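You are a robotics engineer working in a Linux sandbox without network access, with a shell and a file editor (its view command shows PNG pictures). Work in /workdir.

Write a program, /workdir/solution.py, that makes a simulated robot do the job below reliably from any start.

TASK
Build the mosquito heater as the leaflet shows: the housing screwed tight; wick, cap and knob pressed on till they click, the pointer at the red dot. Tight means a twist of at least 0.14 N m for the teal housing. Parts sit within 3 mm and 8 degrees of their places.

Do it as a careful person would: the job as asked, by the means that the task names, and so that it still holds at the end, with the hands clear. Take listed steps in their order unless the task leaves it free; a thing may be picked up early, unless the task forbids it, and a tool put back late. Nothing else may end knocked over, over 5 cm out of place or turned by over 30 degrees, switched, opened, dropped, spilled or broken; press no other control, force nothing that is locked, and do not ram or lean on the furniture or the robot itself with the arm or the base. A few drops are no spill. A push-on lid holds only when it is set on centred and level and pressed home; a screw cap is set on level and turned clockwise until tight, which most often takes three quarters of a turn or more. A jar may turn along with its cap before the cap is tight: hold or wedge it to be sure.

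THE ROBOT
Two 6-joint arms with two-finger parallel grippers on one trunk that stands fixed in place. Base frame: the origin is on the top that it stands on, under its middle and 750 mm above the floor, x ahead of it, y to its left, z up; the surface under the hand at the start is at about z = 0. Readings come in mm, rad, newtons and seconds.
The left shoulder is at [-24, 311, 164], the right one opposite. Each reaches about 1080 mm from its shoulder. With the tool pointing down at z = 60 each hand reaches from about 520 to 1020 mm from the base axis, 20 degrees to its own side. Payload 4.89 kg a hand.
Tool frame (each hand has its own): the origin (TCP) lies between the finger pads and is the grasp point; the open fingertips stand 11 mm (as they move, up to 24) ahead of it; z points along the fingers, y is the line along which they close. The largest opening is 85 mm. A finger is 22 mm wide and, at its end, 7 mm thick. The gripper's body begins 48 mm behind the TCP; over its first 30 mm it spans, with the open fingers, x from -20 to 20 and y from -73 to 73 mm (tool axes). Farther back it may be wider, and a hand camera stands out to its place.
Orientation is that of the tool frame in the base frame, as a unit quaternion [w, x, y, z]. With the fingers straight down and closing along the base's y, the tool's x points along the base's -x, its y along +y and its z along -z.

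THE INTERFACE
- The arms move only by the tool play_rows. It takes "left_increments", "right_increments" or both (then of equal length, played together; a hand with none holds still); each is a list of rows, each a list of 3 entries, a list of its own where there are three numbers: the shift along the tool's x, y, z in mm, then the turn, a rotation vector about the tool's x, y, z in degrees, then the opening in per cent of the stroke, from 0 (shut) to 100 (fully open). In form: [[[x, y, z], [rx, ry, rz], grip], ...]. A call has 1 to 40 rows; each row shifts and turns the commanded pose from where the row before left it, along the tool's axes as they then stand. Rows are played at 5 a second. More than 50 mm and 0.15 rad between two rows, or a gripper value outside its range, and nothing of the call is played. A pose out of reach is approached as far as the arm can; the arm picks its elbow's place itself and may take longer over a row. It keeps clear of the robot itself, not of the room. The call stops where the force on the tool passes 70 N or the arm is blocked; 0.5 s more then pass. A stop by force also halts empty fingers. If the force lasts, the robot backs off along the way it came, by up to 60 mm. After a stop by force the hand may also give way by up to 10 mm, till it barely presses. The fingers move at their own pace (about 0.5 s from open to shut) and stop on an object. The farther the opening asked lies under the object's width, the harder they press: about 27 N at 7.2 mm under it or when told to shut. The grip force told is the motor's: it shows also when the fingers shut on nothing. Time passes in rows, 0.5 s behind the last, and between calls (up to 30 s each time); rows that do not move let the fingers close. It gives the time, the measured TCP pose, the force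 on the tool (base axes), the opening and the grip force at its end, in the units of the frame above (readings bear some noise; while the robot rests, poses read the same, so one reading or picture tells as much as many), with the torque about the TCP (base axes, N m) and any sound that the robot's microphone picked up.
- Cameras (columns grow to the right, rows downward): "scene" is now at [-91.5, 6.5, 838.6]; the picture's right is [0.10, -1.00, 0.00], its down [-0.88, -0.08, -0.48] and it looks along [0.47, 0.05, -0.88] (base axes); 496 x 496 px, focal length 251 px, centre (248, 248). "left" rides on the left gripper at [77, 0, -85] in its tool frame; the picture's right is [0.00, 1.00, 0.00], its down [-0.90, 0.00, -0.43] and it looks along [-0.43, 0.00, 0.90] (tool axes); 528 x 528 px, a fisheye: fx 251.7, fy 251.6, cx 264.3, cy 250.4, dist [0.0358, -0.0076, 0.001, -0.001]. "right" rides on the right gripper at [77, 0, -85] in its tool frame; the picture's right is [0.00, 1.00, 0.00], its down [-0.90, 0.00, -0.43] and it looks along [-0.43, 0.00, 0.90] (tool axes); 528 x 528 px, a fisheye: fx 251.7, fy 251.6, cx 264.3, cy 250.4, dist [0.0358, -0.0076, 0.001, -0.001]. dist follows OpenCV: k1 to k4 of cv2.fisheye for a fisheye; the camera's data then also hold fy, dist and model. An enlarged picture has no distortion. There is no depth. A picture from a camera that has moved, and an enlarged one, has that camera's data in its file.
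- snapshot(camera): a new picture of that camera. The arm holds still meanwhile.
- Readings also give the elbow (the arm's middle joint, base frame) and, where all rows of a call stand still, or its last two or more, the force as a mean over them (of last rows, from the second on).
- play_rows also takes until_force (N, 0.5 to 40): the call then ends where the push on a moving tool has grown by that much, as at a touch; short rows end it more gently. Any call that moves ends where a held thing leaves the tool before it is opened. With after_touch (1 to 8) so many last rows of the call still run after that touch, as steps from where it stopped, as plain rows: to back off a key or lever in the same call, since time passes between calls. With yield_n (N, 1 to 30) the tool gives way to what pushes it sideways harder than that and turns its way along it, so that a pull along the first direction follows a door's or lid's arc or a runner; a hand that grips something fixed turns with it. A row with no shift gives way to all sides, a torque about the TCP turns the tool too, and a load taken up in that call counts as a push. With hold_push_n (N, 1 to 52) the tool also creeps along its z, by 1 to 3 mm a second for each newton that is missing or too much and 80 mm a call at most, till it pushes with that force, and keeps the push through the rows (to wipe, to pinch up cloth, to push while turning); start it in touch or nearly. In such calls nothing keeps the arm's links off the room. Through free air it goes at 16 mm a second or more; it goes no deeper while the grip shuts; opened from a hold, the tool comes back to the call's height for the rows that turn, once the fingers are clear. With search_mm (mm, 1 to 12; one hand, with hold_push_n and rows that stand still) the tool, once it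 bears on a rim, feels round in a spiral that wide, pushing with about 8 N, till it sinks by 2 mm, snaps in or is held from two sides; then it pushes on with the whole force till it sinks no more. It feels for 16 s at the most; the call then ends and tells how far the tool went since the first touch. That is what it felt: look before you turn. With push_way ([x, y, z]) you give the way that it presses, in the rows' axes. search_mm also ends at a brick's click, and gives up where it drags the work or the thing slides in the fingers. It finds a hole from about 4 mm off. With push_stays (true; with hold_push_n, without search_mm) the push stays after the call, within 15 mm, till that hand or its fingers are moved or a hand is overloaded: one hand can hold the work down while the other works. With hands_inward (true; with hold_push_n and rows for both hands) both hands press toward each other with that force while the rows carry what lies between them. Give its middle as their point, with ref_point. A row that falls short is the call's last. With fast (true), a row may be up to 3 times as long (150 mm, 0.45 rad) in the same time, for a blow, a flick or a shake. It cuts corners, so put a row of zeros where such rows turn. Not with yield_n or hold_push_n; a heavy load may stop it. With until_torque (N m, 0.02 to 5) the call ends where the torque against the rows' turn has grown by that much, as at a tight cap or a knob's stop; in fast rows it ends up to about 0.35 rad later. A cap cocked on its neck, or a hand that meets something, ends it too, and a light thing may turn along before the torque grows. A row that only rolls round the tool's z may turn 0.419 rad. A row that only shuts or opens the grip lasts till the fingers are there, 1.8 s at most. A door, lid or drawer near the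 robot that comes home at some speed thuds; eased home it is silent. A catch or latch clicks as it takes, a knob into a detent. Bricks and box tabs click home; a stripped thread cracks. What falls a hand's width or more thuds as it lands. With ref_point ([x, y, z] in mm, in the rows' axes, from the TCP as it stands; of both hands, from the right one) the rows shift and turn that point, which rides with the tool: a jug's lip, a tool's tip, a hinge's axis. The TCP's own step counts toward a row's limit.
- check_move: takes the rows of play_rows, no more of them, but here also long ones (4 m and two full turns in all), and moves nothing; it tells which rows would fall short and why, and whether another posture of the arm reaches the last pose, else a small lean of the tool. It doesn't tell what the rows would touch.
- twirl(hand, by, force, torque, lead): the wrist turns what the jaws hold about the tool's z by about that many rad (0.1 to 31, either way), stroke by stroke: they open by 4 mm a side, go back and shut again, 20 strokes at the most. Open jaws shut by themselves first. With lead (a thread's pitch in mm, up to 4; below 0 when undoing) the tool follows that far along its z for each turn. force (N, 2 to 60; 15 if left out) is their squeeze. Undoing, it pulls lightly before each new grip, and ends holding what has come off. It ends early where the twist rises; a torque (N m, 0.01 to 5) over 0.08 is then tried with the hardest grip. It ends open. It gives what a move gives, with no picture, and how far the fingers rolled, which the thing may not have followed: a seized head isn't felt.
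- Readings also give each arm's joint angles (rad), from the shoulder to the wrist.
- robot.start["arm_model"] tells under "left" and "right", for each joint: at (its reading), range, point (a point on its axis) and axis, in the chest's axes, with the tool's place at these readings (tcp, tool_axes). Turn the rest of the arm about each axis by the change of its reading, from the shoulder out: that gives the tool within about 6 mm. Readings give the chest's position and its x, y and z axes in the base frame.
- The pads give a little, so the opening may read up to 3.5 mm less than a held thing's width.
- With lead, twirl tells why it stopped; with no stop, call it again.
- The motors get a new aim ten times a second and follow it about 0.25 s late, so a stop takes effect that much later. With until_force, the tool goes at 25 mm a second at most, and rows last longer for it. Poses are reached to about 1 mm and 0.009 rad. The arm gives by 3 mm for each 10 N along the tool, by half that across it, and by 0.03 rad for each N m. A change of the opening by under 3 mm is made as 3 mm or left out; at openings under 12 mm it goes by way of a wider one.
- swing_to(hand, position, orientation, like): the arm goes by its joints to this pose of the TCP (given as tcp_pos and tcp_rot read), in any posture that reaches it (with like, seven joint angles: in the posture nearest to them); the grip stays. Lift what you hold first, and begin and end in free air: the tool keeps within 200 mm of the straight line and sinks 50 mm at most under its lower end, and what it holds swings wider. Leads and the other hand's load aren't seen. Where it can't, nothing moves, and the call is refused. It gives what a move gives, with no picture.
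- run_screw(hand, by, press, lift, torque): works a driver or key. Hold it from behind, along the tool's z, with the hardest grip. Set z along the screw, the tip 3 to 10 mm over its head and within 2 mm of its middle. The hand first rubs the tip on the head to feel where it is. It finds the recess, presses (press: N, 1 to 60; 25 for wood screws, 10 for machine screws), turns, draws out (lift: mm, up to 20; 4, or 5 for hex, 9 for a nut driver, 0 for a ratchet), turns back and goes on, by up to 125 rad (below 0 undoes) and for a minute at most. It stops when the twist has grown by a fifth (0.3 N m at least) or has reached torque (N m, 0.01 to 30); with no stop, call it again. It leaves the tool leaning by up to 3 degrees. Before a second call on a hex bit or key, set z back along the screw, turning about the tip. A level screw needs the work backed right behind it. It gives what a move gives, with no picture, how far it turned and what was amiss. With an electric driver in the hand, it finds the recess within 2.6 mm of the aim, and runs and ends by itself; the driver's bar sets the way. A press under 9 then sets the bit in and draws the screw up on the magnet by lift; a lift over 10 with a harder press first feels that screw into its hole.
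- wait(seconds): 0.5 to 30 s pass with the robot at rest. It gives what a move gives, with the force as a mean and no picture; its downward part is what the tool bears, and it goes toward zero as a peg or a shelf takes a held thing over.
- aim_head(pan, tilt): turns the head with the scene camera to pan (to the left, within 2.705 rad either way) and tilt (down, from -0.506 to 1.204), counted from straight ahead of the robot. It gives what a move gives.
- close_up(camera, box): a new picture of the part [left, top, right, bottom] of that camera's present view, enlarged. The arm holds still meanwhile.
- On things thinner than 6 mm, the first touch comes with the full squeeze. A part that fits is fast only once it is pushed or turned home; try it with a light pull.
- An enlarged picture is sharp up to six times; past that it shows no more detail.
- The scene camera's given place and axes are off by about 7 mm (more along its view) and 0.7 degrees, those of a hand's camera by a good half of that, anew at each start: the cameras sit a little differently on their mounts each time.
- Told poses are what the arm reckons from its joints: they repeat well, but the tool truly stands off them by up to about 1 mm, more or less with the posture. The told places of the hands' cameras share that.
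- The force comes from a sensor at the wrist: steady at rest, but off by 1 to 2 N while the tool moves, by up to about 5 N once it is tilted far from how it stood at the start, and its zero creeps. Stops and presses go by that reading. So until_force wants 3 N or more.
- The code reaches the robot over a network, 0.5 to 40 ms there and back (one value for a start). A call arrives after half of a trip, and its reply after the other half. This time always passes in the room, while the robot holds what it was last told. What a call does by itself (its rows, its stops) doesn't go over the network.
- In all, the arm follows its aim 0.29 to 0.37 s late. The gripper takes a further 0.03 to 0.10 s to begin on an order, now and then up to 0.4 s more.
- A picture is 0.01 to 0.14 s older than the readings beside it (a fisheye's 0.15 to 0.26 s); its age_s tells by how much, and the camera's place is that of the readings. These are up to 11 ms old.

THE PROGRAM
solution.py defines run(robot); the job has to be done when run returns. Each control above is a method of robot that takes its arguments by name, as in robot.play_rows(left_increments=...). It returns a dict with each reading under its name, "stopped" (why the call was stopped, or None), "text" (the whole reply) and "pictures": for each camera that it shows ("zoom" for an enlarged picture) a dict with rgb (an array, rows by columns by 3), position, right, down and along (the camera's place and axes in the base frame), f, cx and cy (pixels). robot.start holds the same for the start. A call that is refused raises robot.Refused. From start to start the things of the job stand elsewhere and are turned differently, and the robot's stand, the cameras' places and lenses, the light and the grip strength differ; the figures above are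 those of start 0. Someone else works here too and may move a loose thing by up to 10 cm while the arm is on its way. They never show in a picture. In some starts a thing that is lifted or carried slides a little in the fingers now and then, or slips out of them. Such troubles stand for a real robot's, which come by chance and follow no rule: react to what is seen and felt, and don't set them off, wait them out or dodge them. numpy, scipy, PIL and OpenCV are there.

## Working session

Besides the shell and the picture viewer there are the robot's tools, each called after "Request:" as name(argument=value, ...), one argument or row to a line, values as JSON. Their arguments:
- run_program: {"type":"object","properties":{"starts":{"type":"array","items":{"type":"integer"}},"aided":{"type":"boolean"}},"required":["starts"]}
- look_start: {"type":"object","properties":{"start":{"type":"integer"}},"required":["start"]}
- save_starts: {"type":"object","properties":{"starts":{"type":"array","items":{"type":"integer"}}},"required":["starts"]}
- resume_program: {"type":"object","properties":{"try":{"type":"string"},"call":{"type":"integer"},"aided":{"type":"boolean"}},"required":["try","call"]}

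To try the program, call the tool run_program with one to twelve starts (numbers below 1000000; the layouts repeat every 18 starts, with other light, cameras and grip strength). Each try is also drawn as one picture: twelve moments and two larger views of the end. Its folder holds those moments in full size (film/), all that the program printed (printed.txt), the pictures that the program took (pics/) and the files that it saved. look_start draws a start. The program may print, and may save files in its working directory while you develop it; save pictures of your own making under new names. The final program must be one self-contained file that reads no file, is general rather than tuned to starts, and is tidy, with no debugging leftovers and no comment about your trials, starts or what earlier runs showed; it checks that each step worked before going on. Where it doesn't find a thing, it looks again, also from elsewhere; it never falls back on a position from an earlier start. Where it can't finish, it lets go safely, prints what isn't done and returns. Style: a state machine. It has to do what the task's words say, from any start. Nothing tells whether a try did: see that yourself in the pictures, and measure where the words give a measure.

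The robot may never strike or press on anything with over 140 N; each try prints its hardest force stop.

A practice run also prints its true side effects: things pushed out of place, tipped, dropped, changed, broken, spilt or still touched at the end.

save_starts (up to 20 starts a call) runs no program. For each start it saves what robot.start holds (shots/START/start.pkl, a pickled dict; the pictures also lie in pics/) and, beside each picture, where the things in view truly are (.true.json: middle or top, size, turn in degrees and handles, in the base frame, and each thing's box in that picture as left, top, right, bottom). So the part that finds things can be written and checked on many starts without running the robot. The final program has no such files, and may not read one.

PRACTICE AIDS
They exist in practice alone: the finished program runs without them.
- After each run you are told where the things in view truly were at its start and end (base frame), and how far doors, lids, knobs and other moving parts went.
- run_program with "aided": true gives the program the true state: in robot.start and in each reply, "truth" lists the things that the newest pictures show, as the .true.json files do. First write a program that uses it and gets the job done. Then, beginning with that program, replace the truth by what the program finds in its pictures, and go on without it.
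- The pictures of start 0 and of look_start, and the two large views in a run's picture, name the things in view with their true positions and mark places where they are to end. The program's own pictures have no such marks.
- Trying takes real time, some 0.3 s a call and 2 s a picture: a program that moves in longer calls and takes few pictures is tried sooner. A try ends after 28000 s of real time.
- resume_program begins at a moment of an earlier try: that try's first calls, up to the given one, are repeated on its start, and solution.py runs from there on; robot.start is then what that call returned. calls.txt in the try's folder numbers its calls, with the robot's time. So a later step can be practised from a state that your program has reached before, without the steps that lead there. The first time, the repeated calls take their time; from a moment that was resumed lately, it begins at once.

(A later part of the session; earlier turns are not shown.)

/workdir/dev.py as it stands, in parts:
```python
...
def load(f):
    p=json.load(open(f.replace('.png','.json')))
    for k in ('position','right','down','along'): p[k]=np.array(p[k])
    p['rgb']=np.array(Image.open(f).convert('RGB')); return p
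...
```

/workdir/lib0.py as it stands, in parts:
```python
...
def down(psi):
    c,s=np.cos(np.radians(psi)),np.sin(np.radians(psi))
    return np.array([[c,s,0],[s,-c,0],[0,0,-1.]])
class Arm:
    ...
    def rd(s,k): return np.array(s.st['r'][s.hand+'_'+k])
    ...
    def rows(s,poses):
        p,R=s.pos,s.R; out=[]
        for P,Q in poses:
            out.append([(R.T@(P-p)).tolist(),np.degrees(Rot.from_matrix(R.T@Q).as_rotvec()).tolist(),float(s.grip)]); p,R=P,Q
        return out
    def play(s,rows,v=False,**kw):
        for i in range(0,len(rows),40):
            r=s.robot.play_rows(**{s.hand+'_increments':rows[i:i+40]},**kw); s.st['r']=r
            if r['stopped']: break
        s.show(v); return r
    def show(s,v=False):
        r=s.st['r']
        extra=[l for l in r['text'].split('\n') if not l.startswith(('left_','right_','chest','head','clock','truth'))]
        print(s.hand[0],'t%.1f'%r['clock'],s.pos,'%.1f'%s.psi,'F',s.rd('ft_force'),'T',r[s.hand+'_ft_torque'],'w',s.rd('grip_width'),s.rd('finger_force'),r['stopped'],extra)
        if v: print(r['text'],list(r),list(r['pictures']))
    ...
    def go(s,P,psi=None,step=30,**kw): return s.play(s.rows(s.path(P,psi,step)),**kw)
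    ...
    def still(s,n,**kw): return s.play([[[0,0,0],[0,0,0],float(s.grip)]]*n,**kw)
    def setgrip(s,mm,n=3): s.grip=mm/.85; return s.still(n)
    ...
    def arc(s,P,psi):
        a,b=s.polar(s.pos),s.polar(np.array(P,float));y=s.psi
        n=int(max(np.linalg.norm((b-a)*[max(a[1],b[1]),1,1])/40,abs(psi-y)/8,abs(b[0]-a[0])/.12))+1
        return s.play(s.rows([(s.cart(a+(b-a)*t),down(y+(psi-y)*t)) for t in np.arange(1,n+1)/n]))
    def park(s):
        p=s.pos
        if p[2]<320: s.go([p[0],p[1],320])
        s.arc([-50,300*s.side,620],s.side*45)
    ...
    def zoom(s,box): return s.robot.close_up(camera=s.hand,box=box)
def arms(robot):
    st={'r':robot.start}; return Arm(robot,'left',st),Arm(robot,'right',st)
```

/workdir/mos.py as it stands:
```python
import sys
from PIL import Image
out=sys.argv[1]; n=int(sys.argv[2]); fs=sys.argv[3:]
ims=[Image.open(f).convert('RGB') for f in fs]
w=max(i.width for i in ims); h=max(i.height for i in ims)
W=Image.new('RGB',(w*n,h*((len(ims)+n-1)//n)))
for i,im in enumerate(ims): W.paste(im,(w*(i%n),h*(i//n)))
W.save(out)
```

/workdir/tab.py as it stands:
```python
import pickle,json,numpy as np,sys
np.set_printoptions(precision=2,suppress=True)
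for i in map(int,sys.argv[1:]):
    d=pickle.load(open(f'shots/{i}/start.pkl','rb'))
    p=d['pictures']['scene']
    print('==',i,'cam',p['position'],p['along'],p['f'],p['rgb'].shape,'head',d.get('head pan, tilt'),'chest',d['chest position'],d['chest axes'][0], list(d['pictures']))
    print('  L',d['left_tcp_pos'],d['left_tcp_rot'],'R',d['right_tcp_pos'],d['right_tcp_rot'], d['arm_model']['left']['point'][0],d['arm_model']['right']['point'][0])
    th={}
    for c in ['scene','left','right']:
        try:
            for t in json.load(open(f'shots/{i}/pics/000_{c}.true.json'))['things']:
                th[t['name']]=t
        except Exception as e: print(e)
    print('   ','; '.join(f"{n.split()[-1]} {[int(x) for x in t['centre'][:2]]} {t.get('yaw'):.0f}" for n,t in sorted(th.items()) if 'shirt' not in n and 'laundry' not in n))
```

```bash
cd /workdir; head -52 runs/004_start0/printed.txt | cut -c1-330 | grep -v "^left_\|^right_\|^chest"; ls runs/004_start0/pics/*.png; python3 mos.py pics/m.png 3 $(ls runs/004_start0/pics/*.png | grep -v 000_ | tail -6)
```

```text
l t1.0 [470.2 -64.6 258.9] 179.9 F [-0.2  0.1 -0.1] T [-0.01, -0.03, 0.0] w 85.3 0.0 None ["left joints allow a turn about the tool's z of: [3.665, -2.269]"]
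clock: 1.0
left joints allow a turn about the tool's z of: [3.665, -2.269]
head pan, tilt: [0.094, 1.073] ['stopped', 'text', 'clock', 'left_tcp_pos', 'left_tcp_rot', 'left_ft_force', 'left_mean force', 'left_ft_torque', 'left_grip_width', 'left_finger_force', 'left_joint angles', 'left_elbow', 'right_tcp_pos', 'right_tcp_rot', 'right_ft_force', 'right_mean force', 'right_ft_torque', 'right_grip_width'
l t2.2 [470.  -64.4 319.7] 180.0 F [ 0.2  0.3 -0.6] T [-0.04, 0.03, -0.02] w 85.3 0.0 None ["left joints allow a turn about the tool's z of: [3.665, -2.269]"]
l t6.7 [-48.8 300.7 620.4] 44.7 F [ 0.4 -0.5 -0.2] T [0.07, 0.06, 0.0] w 85.3 0.1 None ["left joints allow a turn about the tool's z of: [1.92, -4.014]"]
r t8.0 [ 260.7 -651.6  339.6] -179.9 F [-0.1  0.4 -0.3] T [-0.06, -0.02, 0.0] w 85.3 0.1 None ["right joints allow a turn about the tool's z of: [4.363, -1.745]"]
r t13.7 [150.   -0.6 320. ] 0.2 F [-0.5  0.3  0. ] T [-0.03, -0.07, 0.01] w 85.3 0.0 None ["right joints allow a turn about the tool's z of: [5.061, -0.873]"]
r t15.4 [149.    0.5 180.1] -0.3 F [-0.4  0.4  0.2] T [-0.07, -0.05, 0.01] w 85.3 0.0 None ["right joints allow a turn about the tool's z of: [5.061, -0.873]"]
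taken ['stopped', 'text', 'taken', 'pictures']
[98, 0, 45] 0 every row is in reach
[98, 0, 85] 45 every row is in reach
[98, 0, 85] 90 right hand would fall short: row 9, 10, 11, 12 (row 9: joint 6 at its end (1 is at the shoulder); short by 9.0 mm and 0.14 rad; another posture of the arm reaches the last pose)
[98, -25, 40] -45 every row is in reach
[98, -25, 40] -90 right hand would fall short: row 12 (row 12: the arm would meet the robot's body; short by 13.0 mm and 0.122 rad; no clear posture reaches the last pose from here; it does with the tool turned by [0.0, 0.524, 0.0] rad about the base axes)
[98, 0, 85] -180 every row is in reach
r t17.5 [129.6 200.2 179.7] 0.2 F [ 0.  -0.1  0.2] T [0.03, -0.02, 0.01] w 85.3 0.1 None ["right joints allow a turn about the tool's z of: [4.887, -1.047]"]
r t18.6 [ 80.2 200.6 180.8] 0.2 F [ 0.   0.1 -0.2] T [-0.02, 0.01, -0.01] w 85.3 0.0 None ["right joints allow a turn about the tool's z of: [4.887, -1.222]"]
[0, 130, 70] 0 right hand would fall short: row 5, 6 (row 5: the arm would meet the robot's body; short by 13.0 mm and 0.0 rad; no clear posture reaches the last pose from here; it does with the tool turned by [0.0, -0.262, 0.0] rad about the base axes)
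[0, 130, 70] -45 right hand would fall short: row 5, 6 (row 5: the arm would meet the robot's body; short by 13.0 mm and 0.07 rad; another posture of the arm reaches the last pose)
[0, 130, 70] 45 right hand would fall short: row 5, 6 (row 5: the arm would meet the robot's body; short by 13.0 mm and 0.07 rad; no clear posture reaches the last pose from here; it does with the tool turned by [0.192, 0.192, 0.0] rad about the base axes)
[57, 265, 40] 0 right hand would fall short: row 6 (row 6: the arm would meet the robot's body; short by 10.0 mm and 0.0 rad; no clear posture reaches the last pose from here; it does with the tool turned by [0.262, 0.0, 0.0] rad about the base axes)
[57, 265, 40] 45 every row is in reach
[57, 265, 40] -45 every row is in reach
[57, 265, 40] -90 every row is in reach
[-20, 110, 20] 0 right hand would fall short: row 5, 6, 7, 8 (row 5: the arm would meet the robot's body; short by 11.0 mm and 0.0 rad; no clear posture reaches the last pose from here; it does with the tool turned by [-0.367, -0.367, 0.0] rad about the base axes)
r t19.8 [130.3 199.1 179.9] -0.3 F [-0.4  0.4  0.1] T [-0.04, -0.06, 0.01] w 85.3 0.2 None ["right joints allow a turn about the tool's z of: [4.887, -1.047]"]
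r t22.2 [149.7  -0.2 319.7] 0.2 F [-0.4  0.6  0.2] T [-0.08, -0.04, 0.01] w 85.3 0.1 None ["right joints allow a turn about the tool's z of: [5.061, -0.873]"]
r t23.1 [150.6   0.1 319.5] 0.2 F [-0.3  0.6  0.2] T [-0.08, -0.04, 0.01] w 85.3 0.0 None ["right joints allow a turn about the tool's z of: [5.061, -0.873]"]
r t26.4 [ -51.1 -299.2  619.7] -45.1 F [0.  0.2 0.3] T [-0.03, -0.02, 0.0] w 85.3 0.1 None ["right joints allow a turn about the tool's z of: [4.014, -2.094]"]
l t29.6 [150.5   0.4 321.4] 0.1 F [0.4 0.  0.1] T [-0.01, 0.08, 0.0] w 85.3 0.0 None ["left joints allow a turn about the tool's z of: [0.873, -5.061]"]
l t31.3 [150.1  -1.3 179.8] -0.1 F [0.4 0.2 0.3] T [-0.03, 0.06, 0.02] w 85.3 0.0 None ["left joints allow a turn about the tool's z of: [0.873, -5.061]"]
runs/004_start0/pics/000_left.png
runs/004_start0/pics/000_right.png
runs/004_start0/pics/000_scene.png
runs/004_start0/pics/009_right.png
runs/004_start0/pics/018_right.png
runs/004_start0/pics/027_scene.png
runs/004_start0/pics/035_left.png
runs/004_start0/pics/039_left.png
runs/004_start0/pics/048_scene.png
```

View /workdir/pics/m.png

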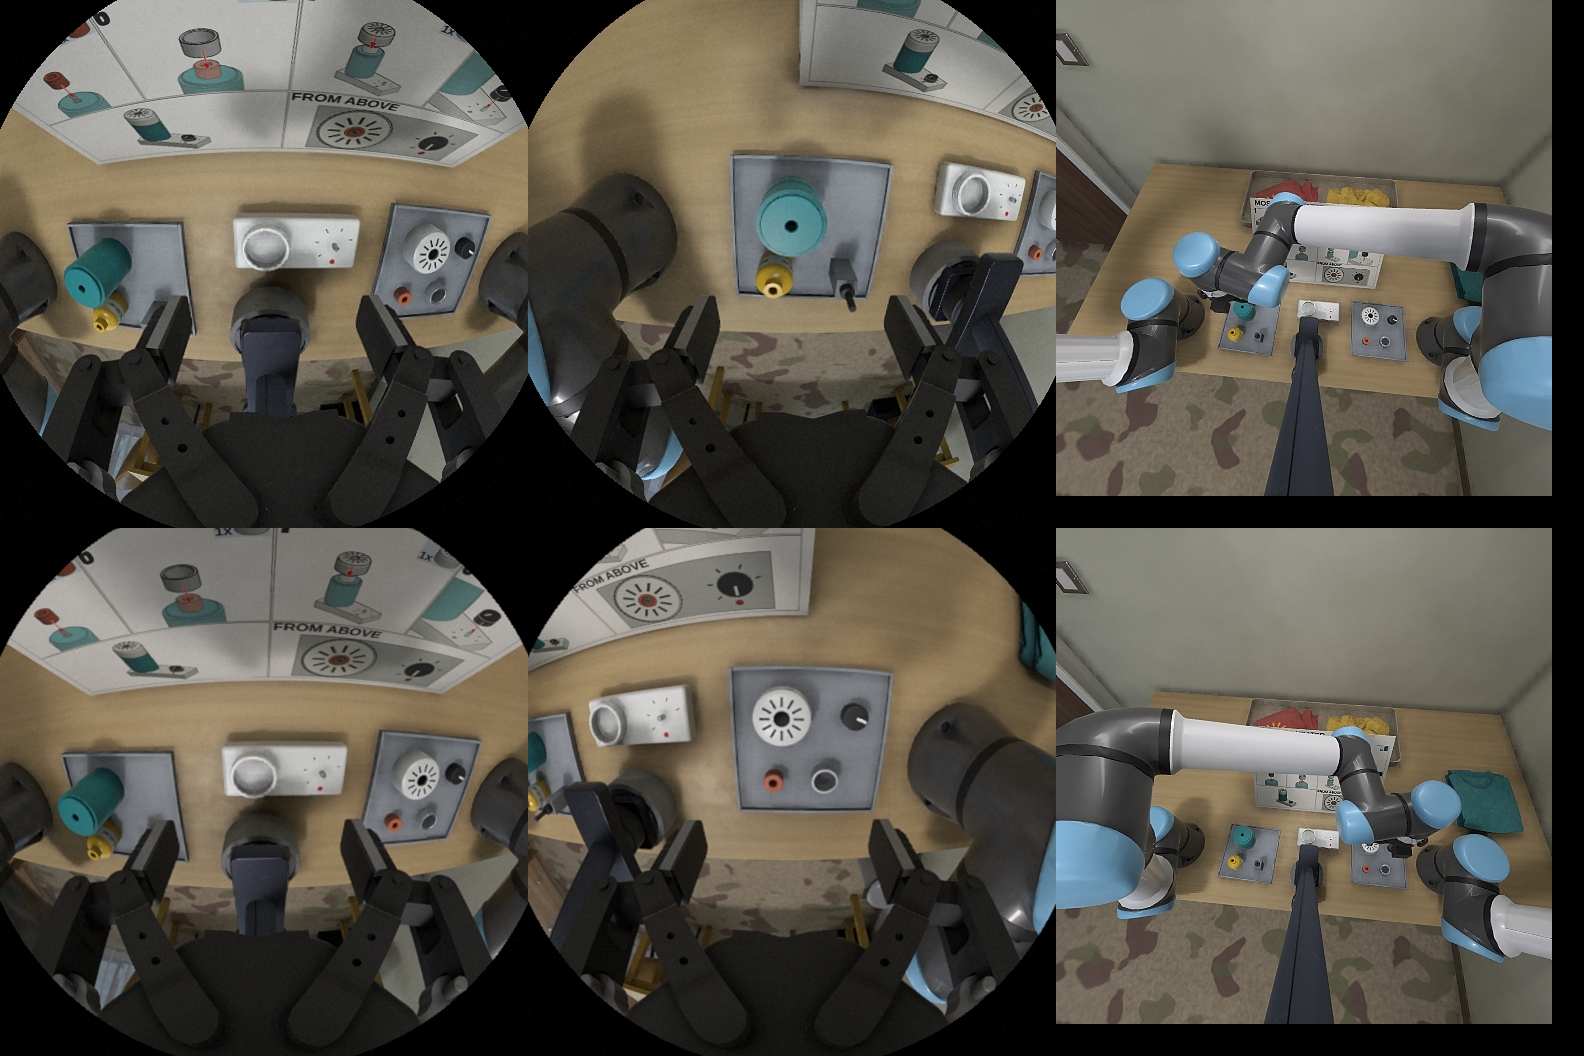

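```bash
cd /workdir; sed -i "s/'clock','truth'))/'clock','truth','left joints','right joints'))/" lib0.py; cat > main.py <<'E'
def run(robot):
    L,R=arms(robot)
    L.park()
    p=R.pos;R.go([p[0],p[1],340])
    R.arc([150,0,320],0)
    def e(T): print('   err',R.pos-T,np.degrees(Rot.from_matrix(R.R@down(0).T).as_rotvec()))
    R.show=lambda v=0:0
    for T in ([150,0,180],[150,0,180],[150,0,180],[150.3,0,180],[150.6,0,180],[150.3,0,180],[150,0,180],[150,0,120],[150,0,120],[150,0,120]):
        R.go(T,0); e(T)
    R.still(2);e(T)
    for k in range(3):
        R.play([[[0,0,-20],[0,0,0],100]]);e(T);R.play([[[0,0,20],[0,0,0],100]]);e(T)
    R.go([150,0,180],0);R.setgrip(55)
    res={}
    import time
    for name,z,ys,psis in (('cross',30,range(90,291,25),(0,)),('cross',80,range(90,216,25),(0,)),('own',20,range(-90,-291,-25),(0,45)),('own',80,range(-90,-291,-25),(0,))):
      for psi in psis:
        print(name,z,psi,list(ys))
        for x in range(-30,151,30):
            line=''
            for y in ys:
                poses=[(np.array([150,y*.8,180.]),down(psi)),(np.array([x,y,180.]),down(psi)),(np.array([x,y,z*1.]),down(psi))]
                r=robot.check_move(right_increments=R.rows(poses));t=r['text']
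                res[name,z,psi,x,y]=t
                line+=' ..' if 'every row' in t else ' '+t.split('row ')[1][0]+('B' if "robot's body" in t else 'J' if 'at its end' in t else 'S' if 'itself' in t else '?')
            print('%4d'%x,line)
    print(r)
    pickle.dump(res,open('reach.pkl','wb'))
E
cat lib0.py main.py > solution.py
```

```text
(no output)
```

Request:
run_program(
  starts=[0],
)

```text
start 0: the program ran to its end; ended at 33 s after 317 calls; force stops 0; side effects: none; picture: runs/005_start0/film.png
truly, at the start (base frame, mm): heater foot middle [118.0, -28.0, 19.0], turned -90.0 degrees; yellow refill middle [17.0, 225.0, 33.0], turned -92.0 degrees; clay heating ring middle [37.0, -183.0, 13.0], turned -91.0 degrees; heat shield middle [40.0, -240.0, 14.0], turned -176.0 degrees; teal housing middle [91.0, 207.0, 42.0], turned -92.0 degrees; vented cap middle [111.0, -194.0, 20.0], turned -91.0 degrees; timer knob middle [110.0, -269.0, 13.0], turned -21.0 degrees; folded teal t-shirt middle [305.0, -598.0, 31.0], turned -89.0 degrees; heater leaflet middle [310.0, -10.0, 133.0], turned -90.0 degrees; folded teal t-shirt middle [314.0, -593.0, 10.0], turned -91.0 degrees; yellow long-sleeved t-shirt middle [565.0, -156.0, 24.0], its own corners (two of the hem, then the upper outer ends) [[627.0, -116.0, 9.0], [631.0, -156.0, 6.0], [601.0, -235.0, 8.0], [488.0, -148.0, 6.0]], the middle of its top edge [589.0, -238.0, 6.0], 18% lying open; laundry tray middle [560.0, -10.0, 20.0], turned -90.0 degrees; red t-shirt middle [552.0, 140.0, 23.0], its own corners (two of the hem, then the upper outer ends) [[636.0, 108.0, 7.0], [553.0, 95.0, 26.0], [521.0, 188.0, 6.0], [629.0, 24.0, 6.0]], the middle of its top edge [461.0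, 146.0, 8.0], 25% lying open
truly, at the end (base frame, mm): heater foot middle [118.0, -28.0, 19.0], turned -90.0 degrees; yellow refill middle [17.0, 225.0, 33.0], turned -92.0 degrees; clay heating ring middle [37.0, -183.0, 13.0], turned -91.0 degrees; heat shield middle [40.0, -240.0, 14.0], turned -176.0 degrees; wick middle [14.0, 150.0, 48.0], turned -92.0 degrees; teal housing middle [91.0, 207.0, 42.0], turned -92.0 degrees; vented cap middle [111.0, -194.0, 20.0], turned -91.0 degrees; timer knob middle [110.0, -269.0, 13.0], turned -21.0 degrees; heater leaflet middle [310.0, -10.0, 133.0], turned -90.0 degrees; refill tray middle [56.0, 188.0, 27.0], turned -92.0 degrees; heater parts tray middle [76.0, -223.0, 6.0], turned -91.0 degrees; laundry tray middle [560.0, -10.0, 20.0], turned -90.0 degrees
0.    0.23 -0.23]
   err [-0.2 -0.6  0.6] [ 0.   -0.11  0.34]
   err [0.  0.3 0. ] [ 0.    0.11 -0.11]
   err [0.2 0.2 0.1] [ 0.    0.11 -0.11]
   err [ 0.4 -0.7  0. ] [ 0.    0.11 -0.11]
   err [-0.4  0.1 -0.3] [ 0.   -0.34  0.34]
   err [-0.3  0.2 -0.1] [ 0.    0.23 -0.23]
   err [-0.4  0.2 -0.1] [ 0.    0.11 -0.11]
   err [-0.3  0.  19.9] [ 0.    0.   -0.11]
   err [-0.5  0.1  0. ] [ 0.    0.11 -0.11]
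   err [ 0.1  0.1 20.1] [ 0.    0.   -0.11]
   err [0.  0.1 0.1] [ 0.    0.11 -0.11]
   err [ 0.3 -0.  19.7] [ 0.    0.   -0.11]
   err [ 0.2 -0.2  0.9] [ 0.    0.11 -0.11]
cross 30 0 [90, 115, 140, 165, 190, 215, 240, 265, 290]
 -30  2B 2B 2B 2B .. .. 3? 3? 2?
   0  3B 3B 3B 3B .. .. .. 3? 2?
  30  3B 3B 3B .. .. .. .. 3B 2?
  60  .. .. .. .. .. .. .. 3B 2?
  90  .. .. .. .. .. .. .. .. 3?
 120  .. .. .. .. .. .. .. .. 3?
 150  .. .. .. .. .. .. .. .. ..
cross 80 0 [90, 115, 140, 165, 190, 215]
 -30  2B 2B 2B 2B .. ..
   0  3B 3B 3B 3B .. ..
  30  .. .. .. .. .. ..
  60  .. .. .. .. .. ..
  90  .. .. .. .. .. ..
 120  .. .. .. .. .. ..
 150  .. .. .. .. .. ..
own 20 0 [-90, -115, -140, -165, -190, -215, -240, -265, -290]
 -30  3B .. .. .. 3B 3B 3B 2B 2B
   0  3B .. .. .. 3B 3B 3B 2B 2B
  30  3B .. .. .. 3B 3B 3B 2B 2B
  60  .. .. .. .. 3B 3B 3B 2B 2B
  90  .. .. .. .. 3B 3B 3B 2B 2B
 120  .. .. .. .. 3B 3B 3B 2B 2B
 150  .. .. .. .. 3B 3B 3B 3B 2J
own 20 45 [-90, -115, -140, -165, -190, -215, -240, -265, -290]
 -30  .. .. .. 1J 1J 1J 1J 1J 1J
   0  3B .. .. 1J 1J 1J 1J 1J 1J
  30  3B .. .. 1J 1J 1J 1J 1J 1J
  60  3B .. .. 1J 1J 1J 1J 1J 1J
  90  .. .. .. 1J 1J 1J 1J 1J 1J
 120  .. .. .. 1J 1J 1J 1J 1J 1J
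 150  .. .. 2J 1J 1J 1J 1J 1J 1J
own 80 0 [-90, -115, -140, -165, -190, -215, -240, -265, -290]
 -30  .. .. .. .. .. .. 3B 2B 2B
   0  .. .. .. .. .. .. 3B 2B 2B
  30  .. .. .. .. .. .. 3B 2B 2B
  60  .. .. .. .. .. .. 3B 2B 2B
  90  .. .. .. .. .. .. 3B 2B 2B
 120  .. .. .. .. .. .. 3B 2B 2B
 150  .. .. .. .. .. .. .. 3B 2J
{'stopped': None, 'text': 'right hand would fall short: row 2, 3 (row 2: joint 6 at its end (1 is at the shoulder); short by 10.0 mm and 0.0 rad; no clear posture reaches the last pose from here; it does with the tool turned by [-0.262, 0.0, 0.0] rad about the base axes)', 'right hand would fall short': 'row 2, 3 (row 2: joint 6 at its end (1 is at the shoulder); short by 10.0 mm and 0.0 rad; no clear posture reaches the last pose from here; it does with the tool turned by [-0.262, 0.0, 0.0] rad about the base axes)', 'pictures': {}}
```

```bash
cd /workdir; grep err runs/005_start0/printed.txt | head -11; python3 -c "
import pickle
r=pickle.load(open('runs/005_start0/reach.pkl','rb'))
print(r['cross',30,0,0,265]);print(r['cross',30,0,60,290])
d=pickle.load(open('shots/0/start.pkl','rb'))
"; cat runs/004_start0/pics/009_right.json; for i in 1 2 3 4; do cat shots/$i/pics/000_left.json; echo; done
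```

```text
   err [ 0.3  0.5 -0.4] [ 0.    0.11 -0.23]
   err [-0.3 -0.5  0.5] [0.   0.11 0.23]
   err [ 0.2  0.4 -0.4] [ 0.   -0.34 -0.23]
   err [-0.1  0.3 -0.3] [ 0.    0.23 -0.23]
   err [-0.2 -0.6  0.6] [ 0.   -0.11  0.34]
   err [0.  0.3 0. ] [ 0.    0.11 -0.11]
   err [0.2 0.2 0.1] [ 0.    0.11 -0.11]
   err [ 0.4 -0.7  0. ] [ 0.    0.11 -0.11]
   err [-0.4  0.1 -0.3] [ 0.   -0.34  0.34]
   err [-0.3  0.2 -0.1] [ 0.    0.23 -0.23]
   err [-0.4  0.2 -0.1] [ 0.    0.11 -0.11]
right hand would fall short: row 3 (row 3: the arm would meet the other arm; short by 114.0 mm and 0.0 rad; another posture of the arm reaches the last pose)
right hand would fall short: row 2, 3 (row 2: the arm would meet the other arm; short by 16.0 mm and 0.0 rad; no clear posture reaches the last pose from here)
{"position": [227.3, 0.2, 264.1], "right": [-0.0038, -1.0, -0.007], "down": [-0.8992, 0.0003, 0.4376], "along": [-0.4376, 0.0081, -0.8992], "f": 251.7, "cx": 264.3, "cy": 250.4, "fy": 251.6, "dist": [0.0358, -0.0076, 0.001, -0.001], "model": "fisheye", "age_s": 0.168}{"position": [482.6, 24.7, 336.9], "right": [-0.0014, 1.0, -0.0004], "down": [0.9033, 0.0015, 0.429], "along": [0.429, 0.0003, -0.9033], "f": 251.7, "cx": 264.3, "cy": 250.4, "fy": 251.6, "dist": [0.0358, -0.0076, 0.001, -0.001], "model": "fisheye", "age_s": 0.201}
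{"position": [484.3, 29.9, 423.3], "right": [-0.002, 1.0, -0.0012], "down": [0.9033, 0.0022, 0.4291], "along": [0.4291, -0.0002, -0.9033], "f": 251.7, "cx": 264.3, "cy": 250.4, "fy": 251.6, "dist": [0.0358, -0.0076, 0.001, -0.001], "model": "fisheye", "age_s": 0.256}
{"position": [397.1, -17.4, 378.1], "right": [0.0008, 1.0, -0.0006], "down": [0.9015, -0.0005, 0.4327], "along": [0.4327, -0.001, -0.9015], "f": 251.7, "cx": 264.3, "cy": 250.4, "fy": 251.6, "dist": [0.0358, -0.0076, 0.001, -0.001], "model": "fisheye", "age_s": 0.182}
{"position": [392.9, -61.0, 340.5], "right": [-0.0003, 1.0, 0.0022], "down": [0.9024, -0.0007, 0.4311], "along": [0.4311, 0.0022, -0.9024], "f": 251.7, "cx": 264.3, "cy": 250.4, "fy": 251.6, "dist": [0.0358, -0.0076, 0.001, -0.001], "model": "fisheye", "age_s": 0.245}
```

Request:
save_starts(
  starts=[18,19,20,21,25,27,28,36,38,45,46,54,56,63,64,1002],
)

```text
shots/18: start.pkl, pics/000_scene.true.json, pics/000_right.true.json, pics/000_left.true.json
shots/19: start.pkl, pics/000_scene.true.json, pics/000_right.true.json, pics/000_left.true.json
start 20: the simulator could not run this start; take another
shots/21: start.pkl, pics/000_scene.true.json, pics/000_right.true.json, pics/000_left.true.json
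shots/25: start.pkl, pics/000_scene.true.json, pics/000_right.true.json, pics/000_left.true.json
shots/27: start.pkl, pics/000_scene.true.json, pics/000_right.true.json, pics/000_left.true.json
shots/28: start.pkl, pics/000_scene.true.json, pics/000_right.true.json, pics/000_left.true.json
shots/36: start.pkl, pics/000_scene.true.json, pics/000_right.true.json, pics/000_left.true.json
shots/38: start.pkl, pics/000_scene.true.json, pics/000_right.true.json, pics/000_left.true.json
shots/45: start.pkl, pics/000_scene.true.json, pics/000_right.true.json, pics/000_left.true.json
shots/46: start.pkl, pics/000_scene.true.json, pics/000_right.true.json, pics/000_left.true.json
shots/54: start.pkl, pics/000_scene.true.json, pics/000_right.true.json, pics/000_left.true.json
shots/56: start.pkl, pics/000_scene.true.json, pics/000_right.true.json, pics/000_left.true.json
shots/63: start.pkl, pics/000_scene.true.json, pics/000_right.true.json, pics/000_left.true.json
start 64: the simulator could not run this start; take another
shots/1002: start.pkl, pics/000_scene.true.json, pics/000_right.true.json, pics/000_left.true.json
```

```bash
cd /workdir; python3 tab.py 18 19 20 21 25 27 28 36 38 45 46 54 56 63 64 1002 | grep -v "^  L" | cut -c1-210 | sed 's/head.*//; s/leaflet[^;]*;//'
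```

```text
== 18 cam [-104.1    1.1  828.5] [ 0.33  0.01 -0.94] 230.1 (496, 496, 3) 
    ring [37, -183] -91; shield [40, -240] -176; foot [118, -28] -90;  tray [76, -223] -91; housing [91, 207] -92; knob [110, -269] -21; cap [111, -194] -91; wick [14, 150] -92; refill [17
== 19 cam [-90.5   5.7 834.7] [ 0.47  0.04 -0.88] 225.8 (496, 496, 3) 
    ring [37, -157] -93; shield [33, -232] -93; foot [130, 13] -96;  housing [99, 218] -104; knob [108, -246] -23; cap [111, -171] -93; refill [30, 251] -104Traceback (most recent call last):
  File "/workdir/tab.py", line 4, in <module>
    d=pickle.load(open(f'shots/{i}/start.pkl','rb'))
                  ~~~~^^^^^^^^^^^^^^^^^^^^^^^^^^^^^
FileNotFoundError: [Errno 2] No such file or directory: 'shots/20/start.pkl'
```

```bash
cd /workdir; python3 tab.py 21 25 27 28 36 38 45 46 56 1002 | grep -v "^  L" | sed 's/head.*//; s/leaflet[^;]*;//; s/housing.*//' | paste - -; python3 - <<'E'
from PIL import Image
W=Image.new('RGB',(1800,1000))
for k,i in enumerate([2,38,56,10,28,46]):
    im=Image.open(f'/workdir/shots/{i}/pics/000_scene.png')
    W.paste(im.crop((130,190,370,390)).resize((600,500),Image.LANCZOS),(600*(k%3),500*(k//3)))
W.save('/workdir/pics/m.png')
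E
```

```text
== 21 cam [-261.6  284.9  911.7] [ 0.32 -0.38 -0.87] 573.1 (496, 496, 3) 	    foot [98, -36] -95;  
== 25 cam [-104.9    0.7  828.1] [ 0.32  0.   -0.95] 215.6 (496, 496, 3) 	    shield [11, -233] -94; foot [125, -9] -89;  tray [54, -201] -94; 
== 27 cam [-105.6    4.3  827.7] [ 0.31  0.03 -0.95] 213.1 (496, 496, 3) 	    shield [11, -216] -12; foot [126, -18] -100;  
== 28 cam [-90.   -3.8 839.8] [ 0.49 -0.03 -0.87] 223.5 (496, 496, 3) 	    ring [111, -109] 88; shield [50, -245] -90; foot [136, -11] -90;  tray [90, -210] -90; 
== 36 cam [-426.8  382.7  730.1] [ 0.51 -0.51 -0.7 ] 583.9 (496, 496, 3) 	    ring [37, -183] -91; shield [40, -240] -176; foot [118, -28] -90;  
== 38 cam [-101.2    0.2  830.6] [ 0.36  0.   -0.93] 243.8 (496, 496, 3) 	    ring [42, -99] 178; shield [42, -251] -90; foot [137, 17] -96;  tray [82, -216] -90; 
== 45 cam [-101.5   -7.5  830.6] [ 0.36 -0.05 -0.93] 197.4 (496, 496, 3) 	    foot [126, -18] -100;  
== 46 cam [-184.3   93.9  942.3] [ 0.33 -0.14 -0.93] 437.4 (496, 496, 3) 	    ring [111, -109] 88; shield [50, -245] -90; foot [136, -11] -90;  tray [90, -210] -90; 
== 56 cam [-94.3  -9.1 836.4] [ 0.44 -0.06 -0.89] 202.0 (496, 496, 3) 	    ring [42, -99] 178; shield [42, -251] -90; foot [137, 17] -96;  
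== 1002 cam [-186.9 -111.6 1029.6] [ 0.39  0.03 -0.92] 436.2 (496, 496, 3) 	    ring [61, -149] -95; shield [55, -223] -95; foot [121, 15] -90;  
```

View /workdir/pics/m.png

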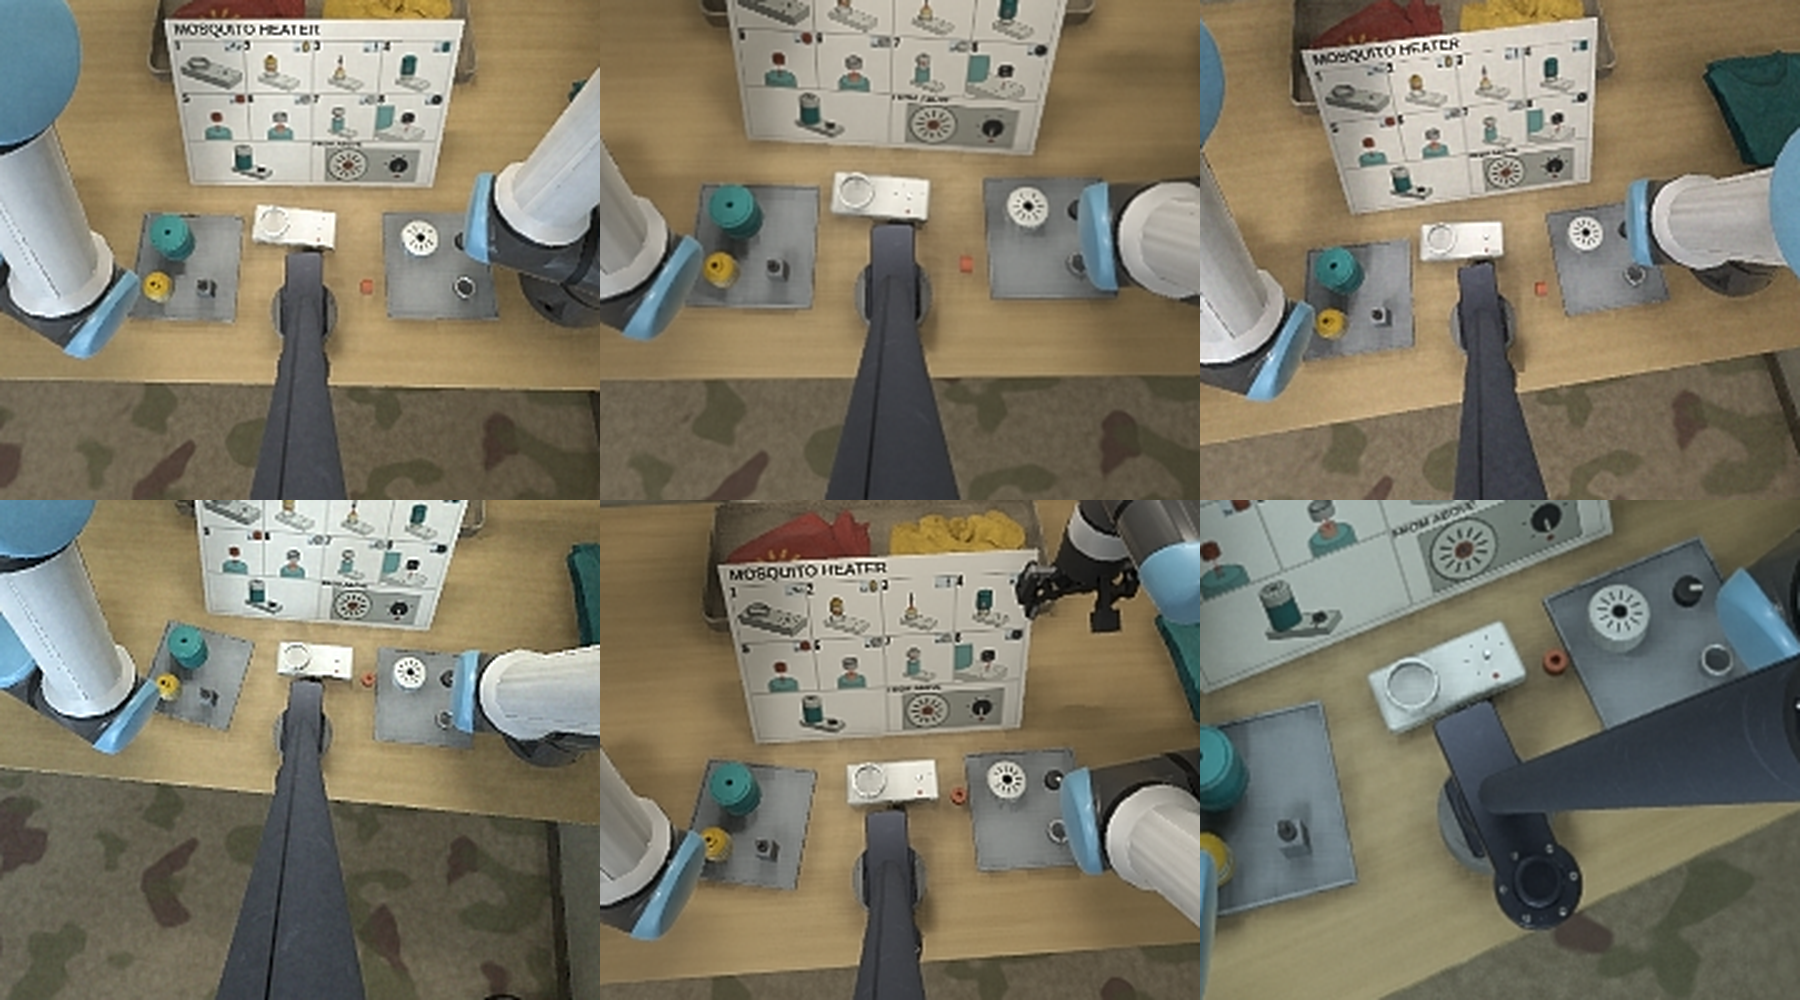

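```bash
cd /workdir; python3 - <<'E'
import json,glob
for f in sorted(glob.glob('shots/*/pics/*scene.true.json')):
    for t in json.load(open(f))['things']:
        if t.get('tilt',0)>0 or (t['name'] in('clay heating ring','heat shield') and int(f.split('/')[1]) in(28,27,18)): print(f,t)
E
```

```text
shots/18/pics/000_scene.true.json {'name': 'clay heating ring', 'centre': [37.0, -183.0, 13.0], 'size': [22.0, 22.0, 16.0], 'yaw': -91.0, 'tilt': 0, 'foot_top_z': [5.0, 21.0], 'box': [294, 285, 301, 292]}
shots/18/pics/000_scene.true.json {'name': 'heat shield', 'centre': [40.0, -240.0, 14.0], 'size': [30.0, 30.0, 18.0], 'yaw': -176.0, 'tilt': 0, 'foot_top_z': [5.0, 23.0], 'box': [308, 283, 318, 292]}
shots/27/pics/000_scene.true.json {'name': 'heat shield', 'centre': [11.0, -216.0, 14.0], 'size': [30.0, 30.0, 18.0], 'yaw': -12.0, 'tilt': 0, 'foot_top_z': [5.0, 23.0], 'box': [303, 288, 312, 296]}
shots/28/pics/000_scene.true.json {'name': 'clay heating ring', 'centre': [111.0, -109.0, 8.0], 'size': [22.0, 22.0, 16.0], 'yaw': 88.0, 'tilt': 0, 'foot_top_z': [0.0, 16.0], 'box': [270, 305, 277, 312]}
shots/28/pics/000_scene.true.json {'name': 'heat shield', 'centre': [50.0, -245.0, 14.0], 'size': [30.0, 30.0, 18.0], 'yaw': -90.0, 'tilt': 0, 'foot_top_z': [5.0, 23.0], 'box': [308, 318, 317, 328]}
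shots/38/pics/000_scene.true.json {'name': 'clay heating ring', 'centre': [42.0, -99.0, 10.0], 'size': [22.0, 22.0, 16.0], 'yaw': 178.0, 'tilt': 90, 'foot_top_z': [-4.0, 25.0], 'box': [274, 292, 279, 299]}
shots/56/pics/000_scene.true.json {'name': 'clay heating ring', 'centre': [42.0, -99.0, 10.0], 'size': [22.0, 22.0, 16.0], 'yaw': 178.0, 'tilt': 90, 'foot_top_z': [-4.0, 25.0]}
```

```bash
cd /workdir; cat >> lib0.py <<'E'
CAMR=np.array([[0,1,0],[-.9029,0,-.4298],[-.4298,0,.9029]]);CAMP=np.array([77,0,-84.6])
def look(A,P,rad):
    c=CAMR@(A.R.T@(np.array(P)-A.pos)-CAMP); r=np.hypot(c[0],c[1]); th=np.arctan2(r,c[2]); k=251.7*th*(1+.0358*th**2-.0076*th**4)/r
    u,v=264.3+k*c[0],250.4+k*c[1]; h=max(44,251.7*rad/np.linalg.norm(c))
    z=A.zoom([int(u-h),int(v-h),int(u-h)+int(2*h),int(v-h)+int(2*h)])
    return z['pictures']['zoom']
E
cat > main.py <<'E'
def run(robot):
    L,R=arms(robot)
    L.show=R.show=lambda v=0:0
    L.park()
    p=R.pos;R.go([p[0],p[1],340])
    R.arc([150,0,320],0)
    D=[]
    def lk(A,n,P,r):
        z=look(A,P,r);D.append((A.hand,n,A.pos,A.R,A.rd('joint angles'),dict(z)))
    def footviews(A):
        for P,a in (([125,-9,130],0),([125,-9,70],0),([125,-9,125],A.side*90),([125,-9,125],A.side*180),([125,-9,125],A.side*250)):
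            A.go(P,a); A.still(1); lk(A,'collar',[125,26,30],42); lk(A,'dial',[125,-50,25],36)
            A.go([125,-9,130])
        A.go([125,-9,180],0)
    footviews(R)
    T=R.pos;r0=R.R
    for d in [.2]*5+[-.2]*5+[0,0]+[.5]*3+[-.5]*3+[.05]*3:
        R.play([[[d,0,0],[0,0,0],100]]);print(d,R.pos-T,np.degrees(Rot.from_matrix(R.R@r0.T).as_rotvec()))
    R.go([130,200,180],0)
    for P,a in (([75,217,115],0),([40,200,125],-90),([40,200,125],-180)):
        R.go(P,a);R.still(1);lk(R,'housing',[75,217,50],55);lk(R,'refill',[0,232,35],40);lk(R,'wick',[0,157,62],35)
    R.go([130,200,180],0);R.go([150,0,320],0);R.park()
    L.arc([150,0,320],0)
    footviews(L)
    L.go([130,-200,180],0)
    for P,a in (([50,-200,80],0),([50,-200,80],180)):
        L.go(P,a);L.still(1);lk(L,'cap',[91,-173,22],42);lk(L,'knob',[86,-248,13],22);lk(L,'ring',[16,-158,13],22);lk(L,'shield',[11,-233,13],25)
    pickle.dump(D,open('views.pkl','wb'))
    print({k:v for k,v in D[0][-1].items() if k!='rgb'})
E
cat lib0.py main.py > solution.py
```

```text
(no output)
```

Request:
run_program(
  starts=[7],
)

```text
start 7: the program ran to its end; ended at 122 s after 110 calls; force stops 0; side effects: none; picture: runs/007_start7/film.png
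truly, at the start (base frame, mm): heater foot middle [125.0, -9.0, 19.0], turned -89.0 degrees; yellow refill middle [0.0, 232.0, 33.0], turned -90.0 degrees; clay heating ring middle [16.0, -158.0, 13.0], turned -94.0 degrees; heat shield middle [11.0, -233.0, 14.0], turned -94.0 degrees; wick middle [0.0, 157.0, 48.0], turned -90.0 degrees; teal housing middle [75.0, 217.0, 42.0], turned -90.0 degrees; vented cap middle [91.0, -173.0, 20.0], turned -94.0 degrees; timer knob middle [86.0, -248.0, 13.0], turned -24.0 degrees; folded teal t-shirt middle [305.0, -598.0, 31.0], turned -89.0 degrees; heater leaflet middle [310.0, -10.0, 133.0], turned -90.0 degrees; folded teal t-shirt middle [314.0, -593.0, 10.0], turned -91.0 degrees; laundry tray middle [560.0, -10.0, 20.0], turned -90.0 degrees; yellow long-sleeved t-shirt middle [565.0, -156.0, 24.0], its own corners (two of the hem, then the upper outer ends) [[627.0, -116.0, 9.0], [631.0, -156.0, 6.0], [601.0, -235.0, 8.0], [488.0, -148.0, 6.0]], the middle of its top edge [589.0, -238.0, 6.0], 18% lying open; red t-shirt middle [552.0, 140.0, 23.0], its own corners (two of the hem, then the upper outer ends) [[636.0, 108.0, 7.0], [553.0, 95.0, 26.0], [521.0, 188.0, 6.0], [629.0, 24.0, 6.0]], the middle of its top edge [461.0, 146.0, 8.0], 25% lying open
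truly, at the end (base frame, mm): heater foot middle [177.0, 27.0, 19.0], turned -83.0 degrees; yellow refill middle [0.0, 232.0, 33.0], turned -90.0 degrees; clay heating ring middle [16.0, -158.0, 13.0], turned -94.0 degrees; heat shield middle [11.0, -233.0, 14.0], turned -94.0 degrees; wick middle [0.0, 157.0, 48.0], turned -90.0 degrees; teal housing middle [75.0, 217.0, 42.0], turned -90.0 degrees; vented cap middle [91.0, -173.0, 20.0], turned -94.0 degrees; timer knob middle [86.0, -248.0, 13.0], turned -24.0 degrees; heater parts tray middle [54.0, -201.0, 6.0], turned -94.0 degrees; heater leaflet middle [312.0, -10.0, 133.0], turned -90.0 degrees; refill tray middle [40.0, 197.0, 27.0], turned -90.0 degrees
0.2 [-0.1 -0.1 -0.1] [-0.    0.   -0.11]
0.2 [-0.1 -0.1 -0.1] [-0.    0.   -0.11]
0.2 [ 0.8 -0.9 -0.1] [-0.    0.   -0.11]
0.2 [ 0.8 -0.9 -0.1] [-0.    0.   -0.11]
0.2 [ 0.8 -0.9 -0.1] [-0.    0.   -0.11]
-0.2 [ 0.8 -0.9 -0.1] [-0.    0.   -0.11]
-0.2 [ 0.8 -0.9 -0.1] [-0.    0.   -0.11]
-0.2 [ 0.8 -0.9 -0.1] [-0.    0.   -0.11]
-0.2 [ 0.1  0.  -0.1] [-0.    0.   -0.11]
-0.2 [ 0.2 -0.1 -0.1] [-0.    0.   -0.11]
0 [ 0.1 -0.1 -0.1] [-0.    0.   -0.11]
0 [ 0.2 -0.1 -0.1] [-0.    0.   -0.11]
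0.5 [ 0.2 -0.1 -0.1] [-0.    0.   -0.11]
0.5 [ 1.1 -0.6 -0.1] [-0.    0.   -0.11]
0.5 [ 1.5  0.1 -0.1] [-0.    0.   -0.11]
-0.5 [ 1.5  0.  -0.1] [-0.    0.   -0.11]
-0.5 [ 0.3 -0.3 -0.2] [-0.    0.   -0.11]
-0.5 [ 0.5 -0.2 -0.2] [-0.    0.   -0.11]
0.05 [ 0.5 -0.2 -0.2] [-0.    0.   -0.11]
0.05 [ 0.5 -0.2 -0.2] [-0.    0.   -0.11]
0.05 [ 0.5 -0.2 -0.2] [-0.    0.   -0.11]
{'position': array([201. ,  -9.9, 215. ]), 'right': array([ 0., -1., -0.]), 'down': array([-0.9 , -0.  ,  0.43]), 'along': array([-0.43,  0.  , -0.9 ]), 'f': 1202.9, 'cx': 480.5, 'cy': 328.3, 'age_s': 0.203}
```

```bash
cd /workdir; F=($(ls runs/006_start7/pics/*zoom.png)); python3 mos.py pics/m.png 4 ${F[2]} ${F[3]} ${F[4]} ${F[7]} ${F[10]} ${F[13]} ${F[17]} ${F[18]} ${F[29]} ${F[30]} ${F[35]} ${F[36]}  ${F[33]} ${F[34]} ${F[31]} ${F[32]}
```

```text
ls: cannot access 'runs/006_start7/pics/*zoom.png': No such file or directory
Traceback (most recent call last):
  File "/workdir/mos.py", line 5, in <module>
    w=max(i.width for i in ims); h=max(i.height for i in ims)
ValueError: max() iterable argument is empty
```

View /workdir/pics/m.png

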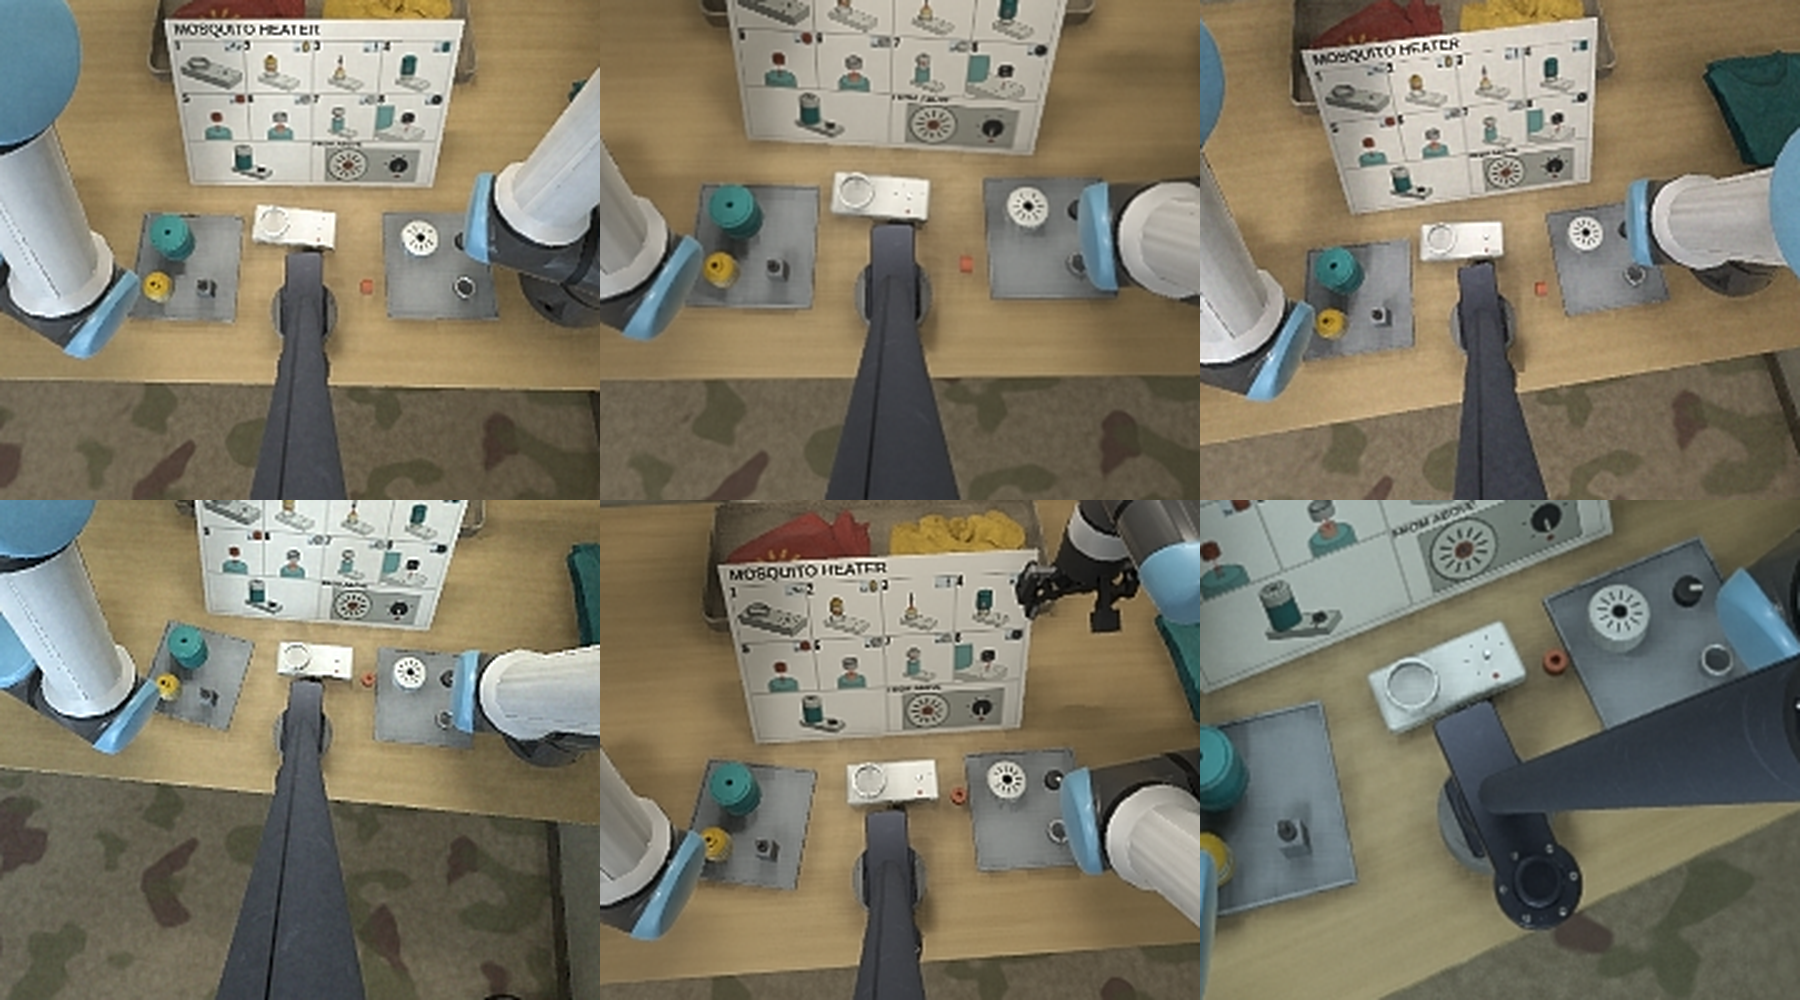

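```bash
cd /workdir; F=($(ls runs/007_start7/pics/*zoom.png)); python3 mos.py pics/m.png 4 ${F[2]} ${F[3]} ${F[0]} ${F[21]} ${F[10]} ${F[13]} ${F[17]} ${F[18]} ${F[29]} ${F[30]} ${F[35]} ${F[36]}
```

```text
(no output)
```

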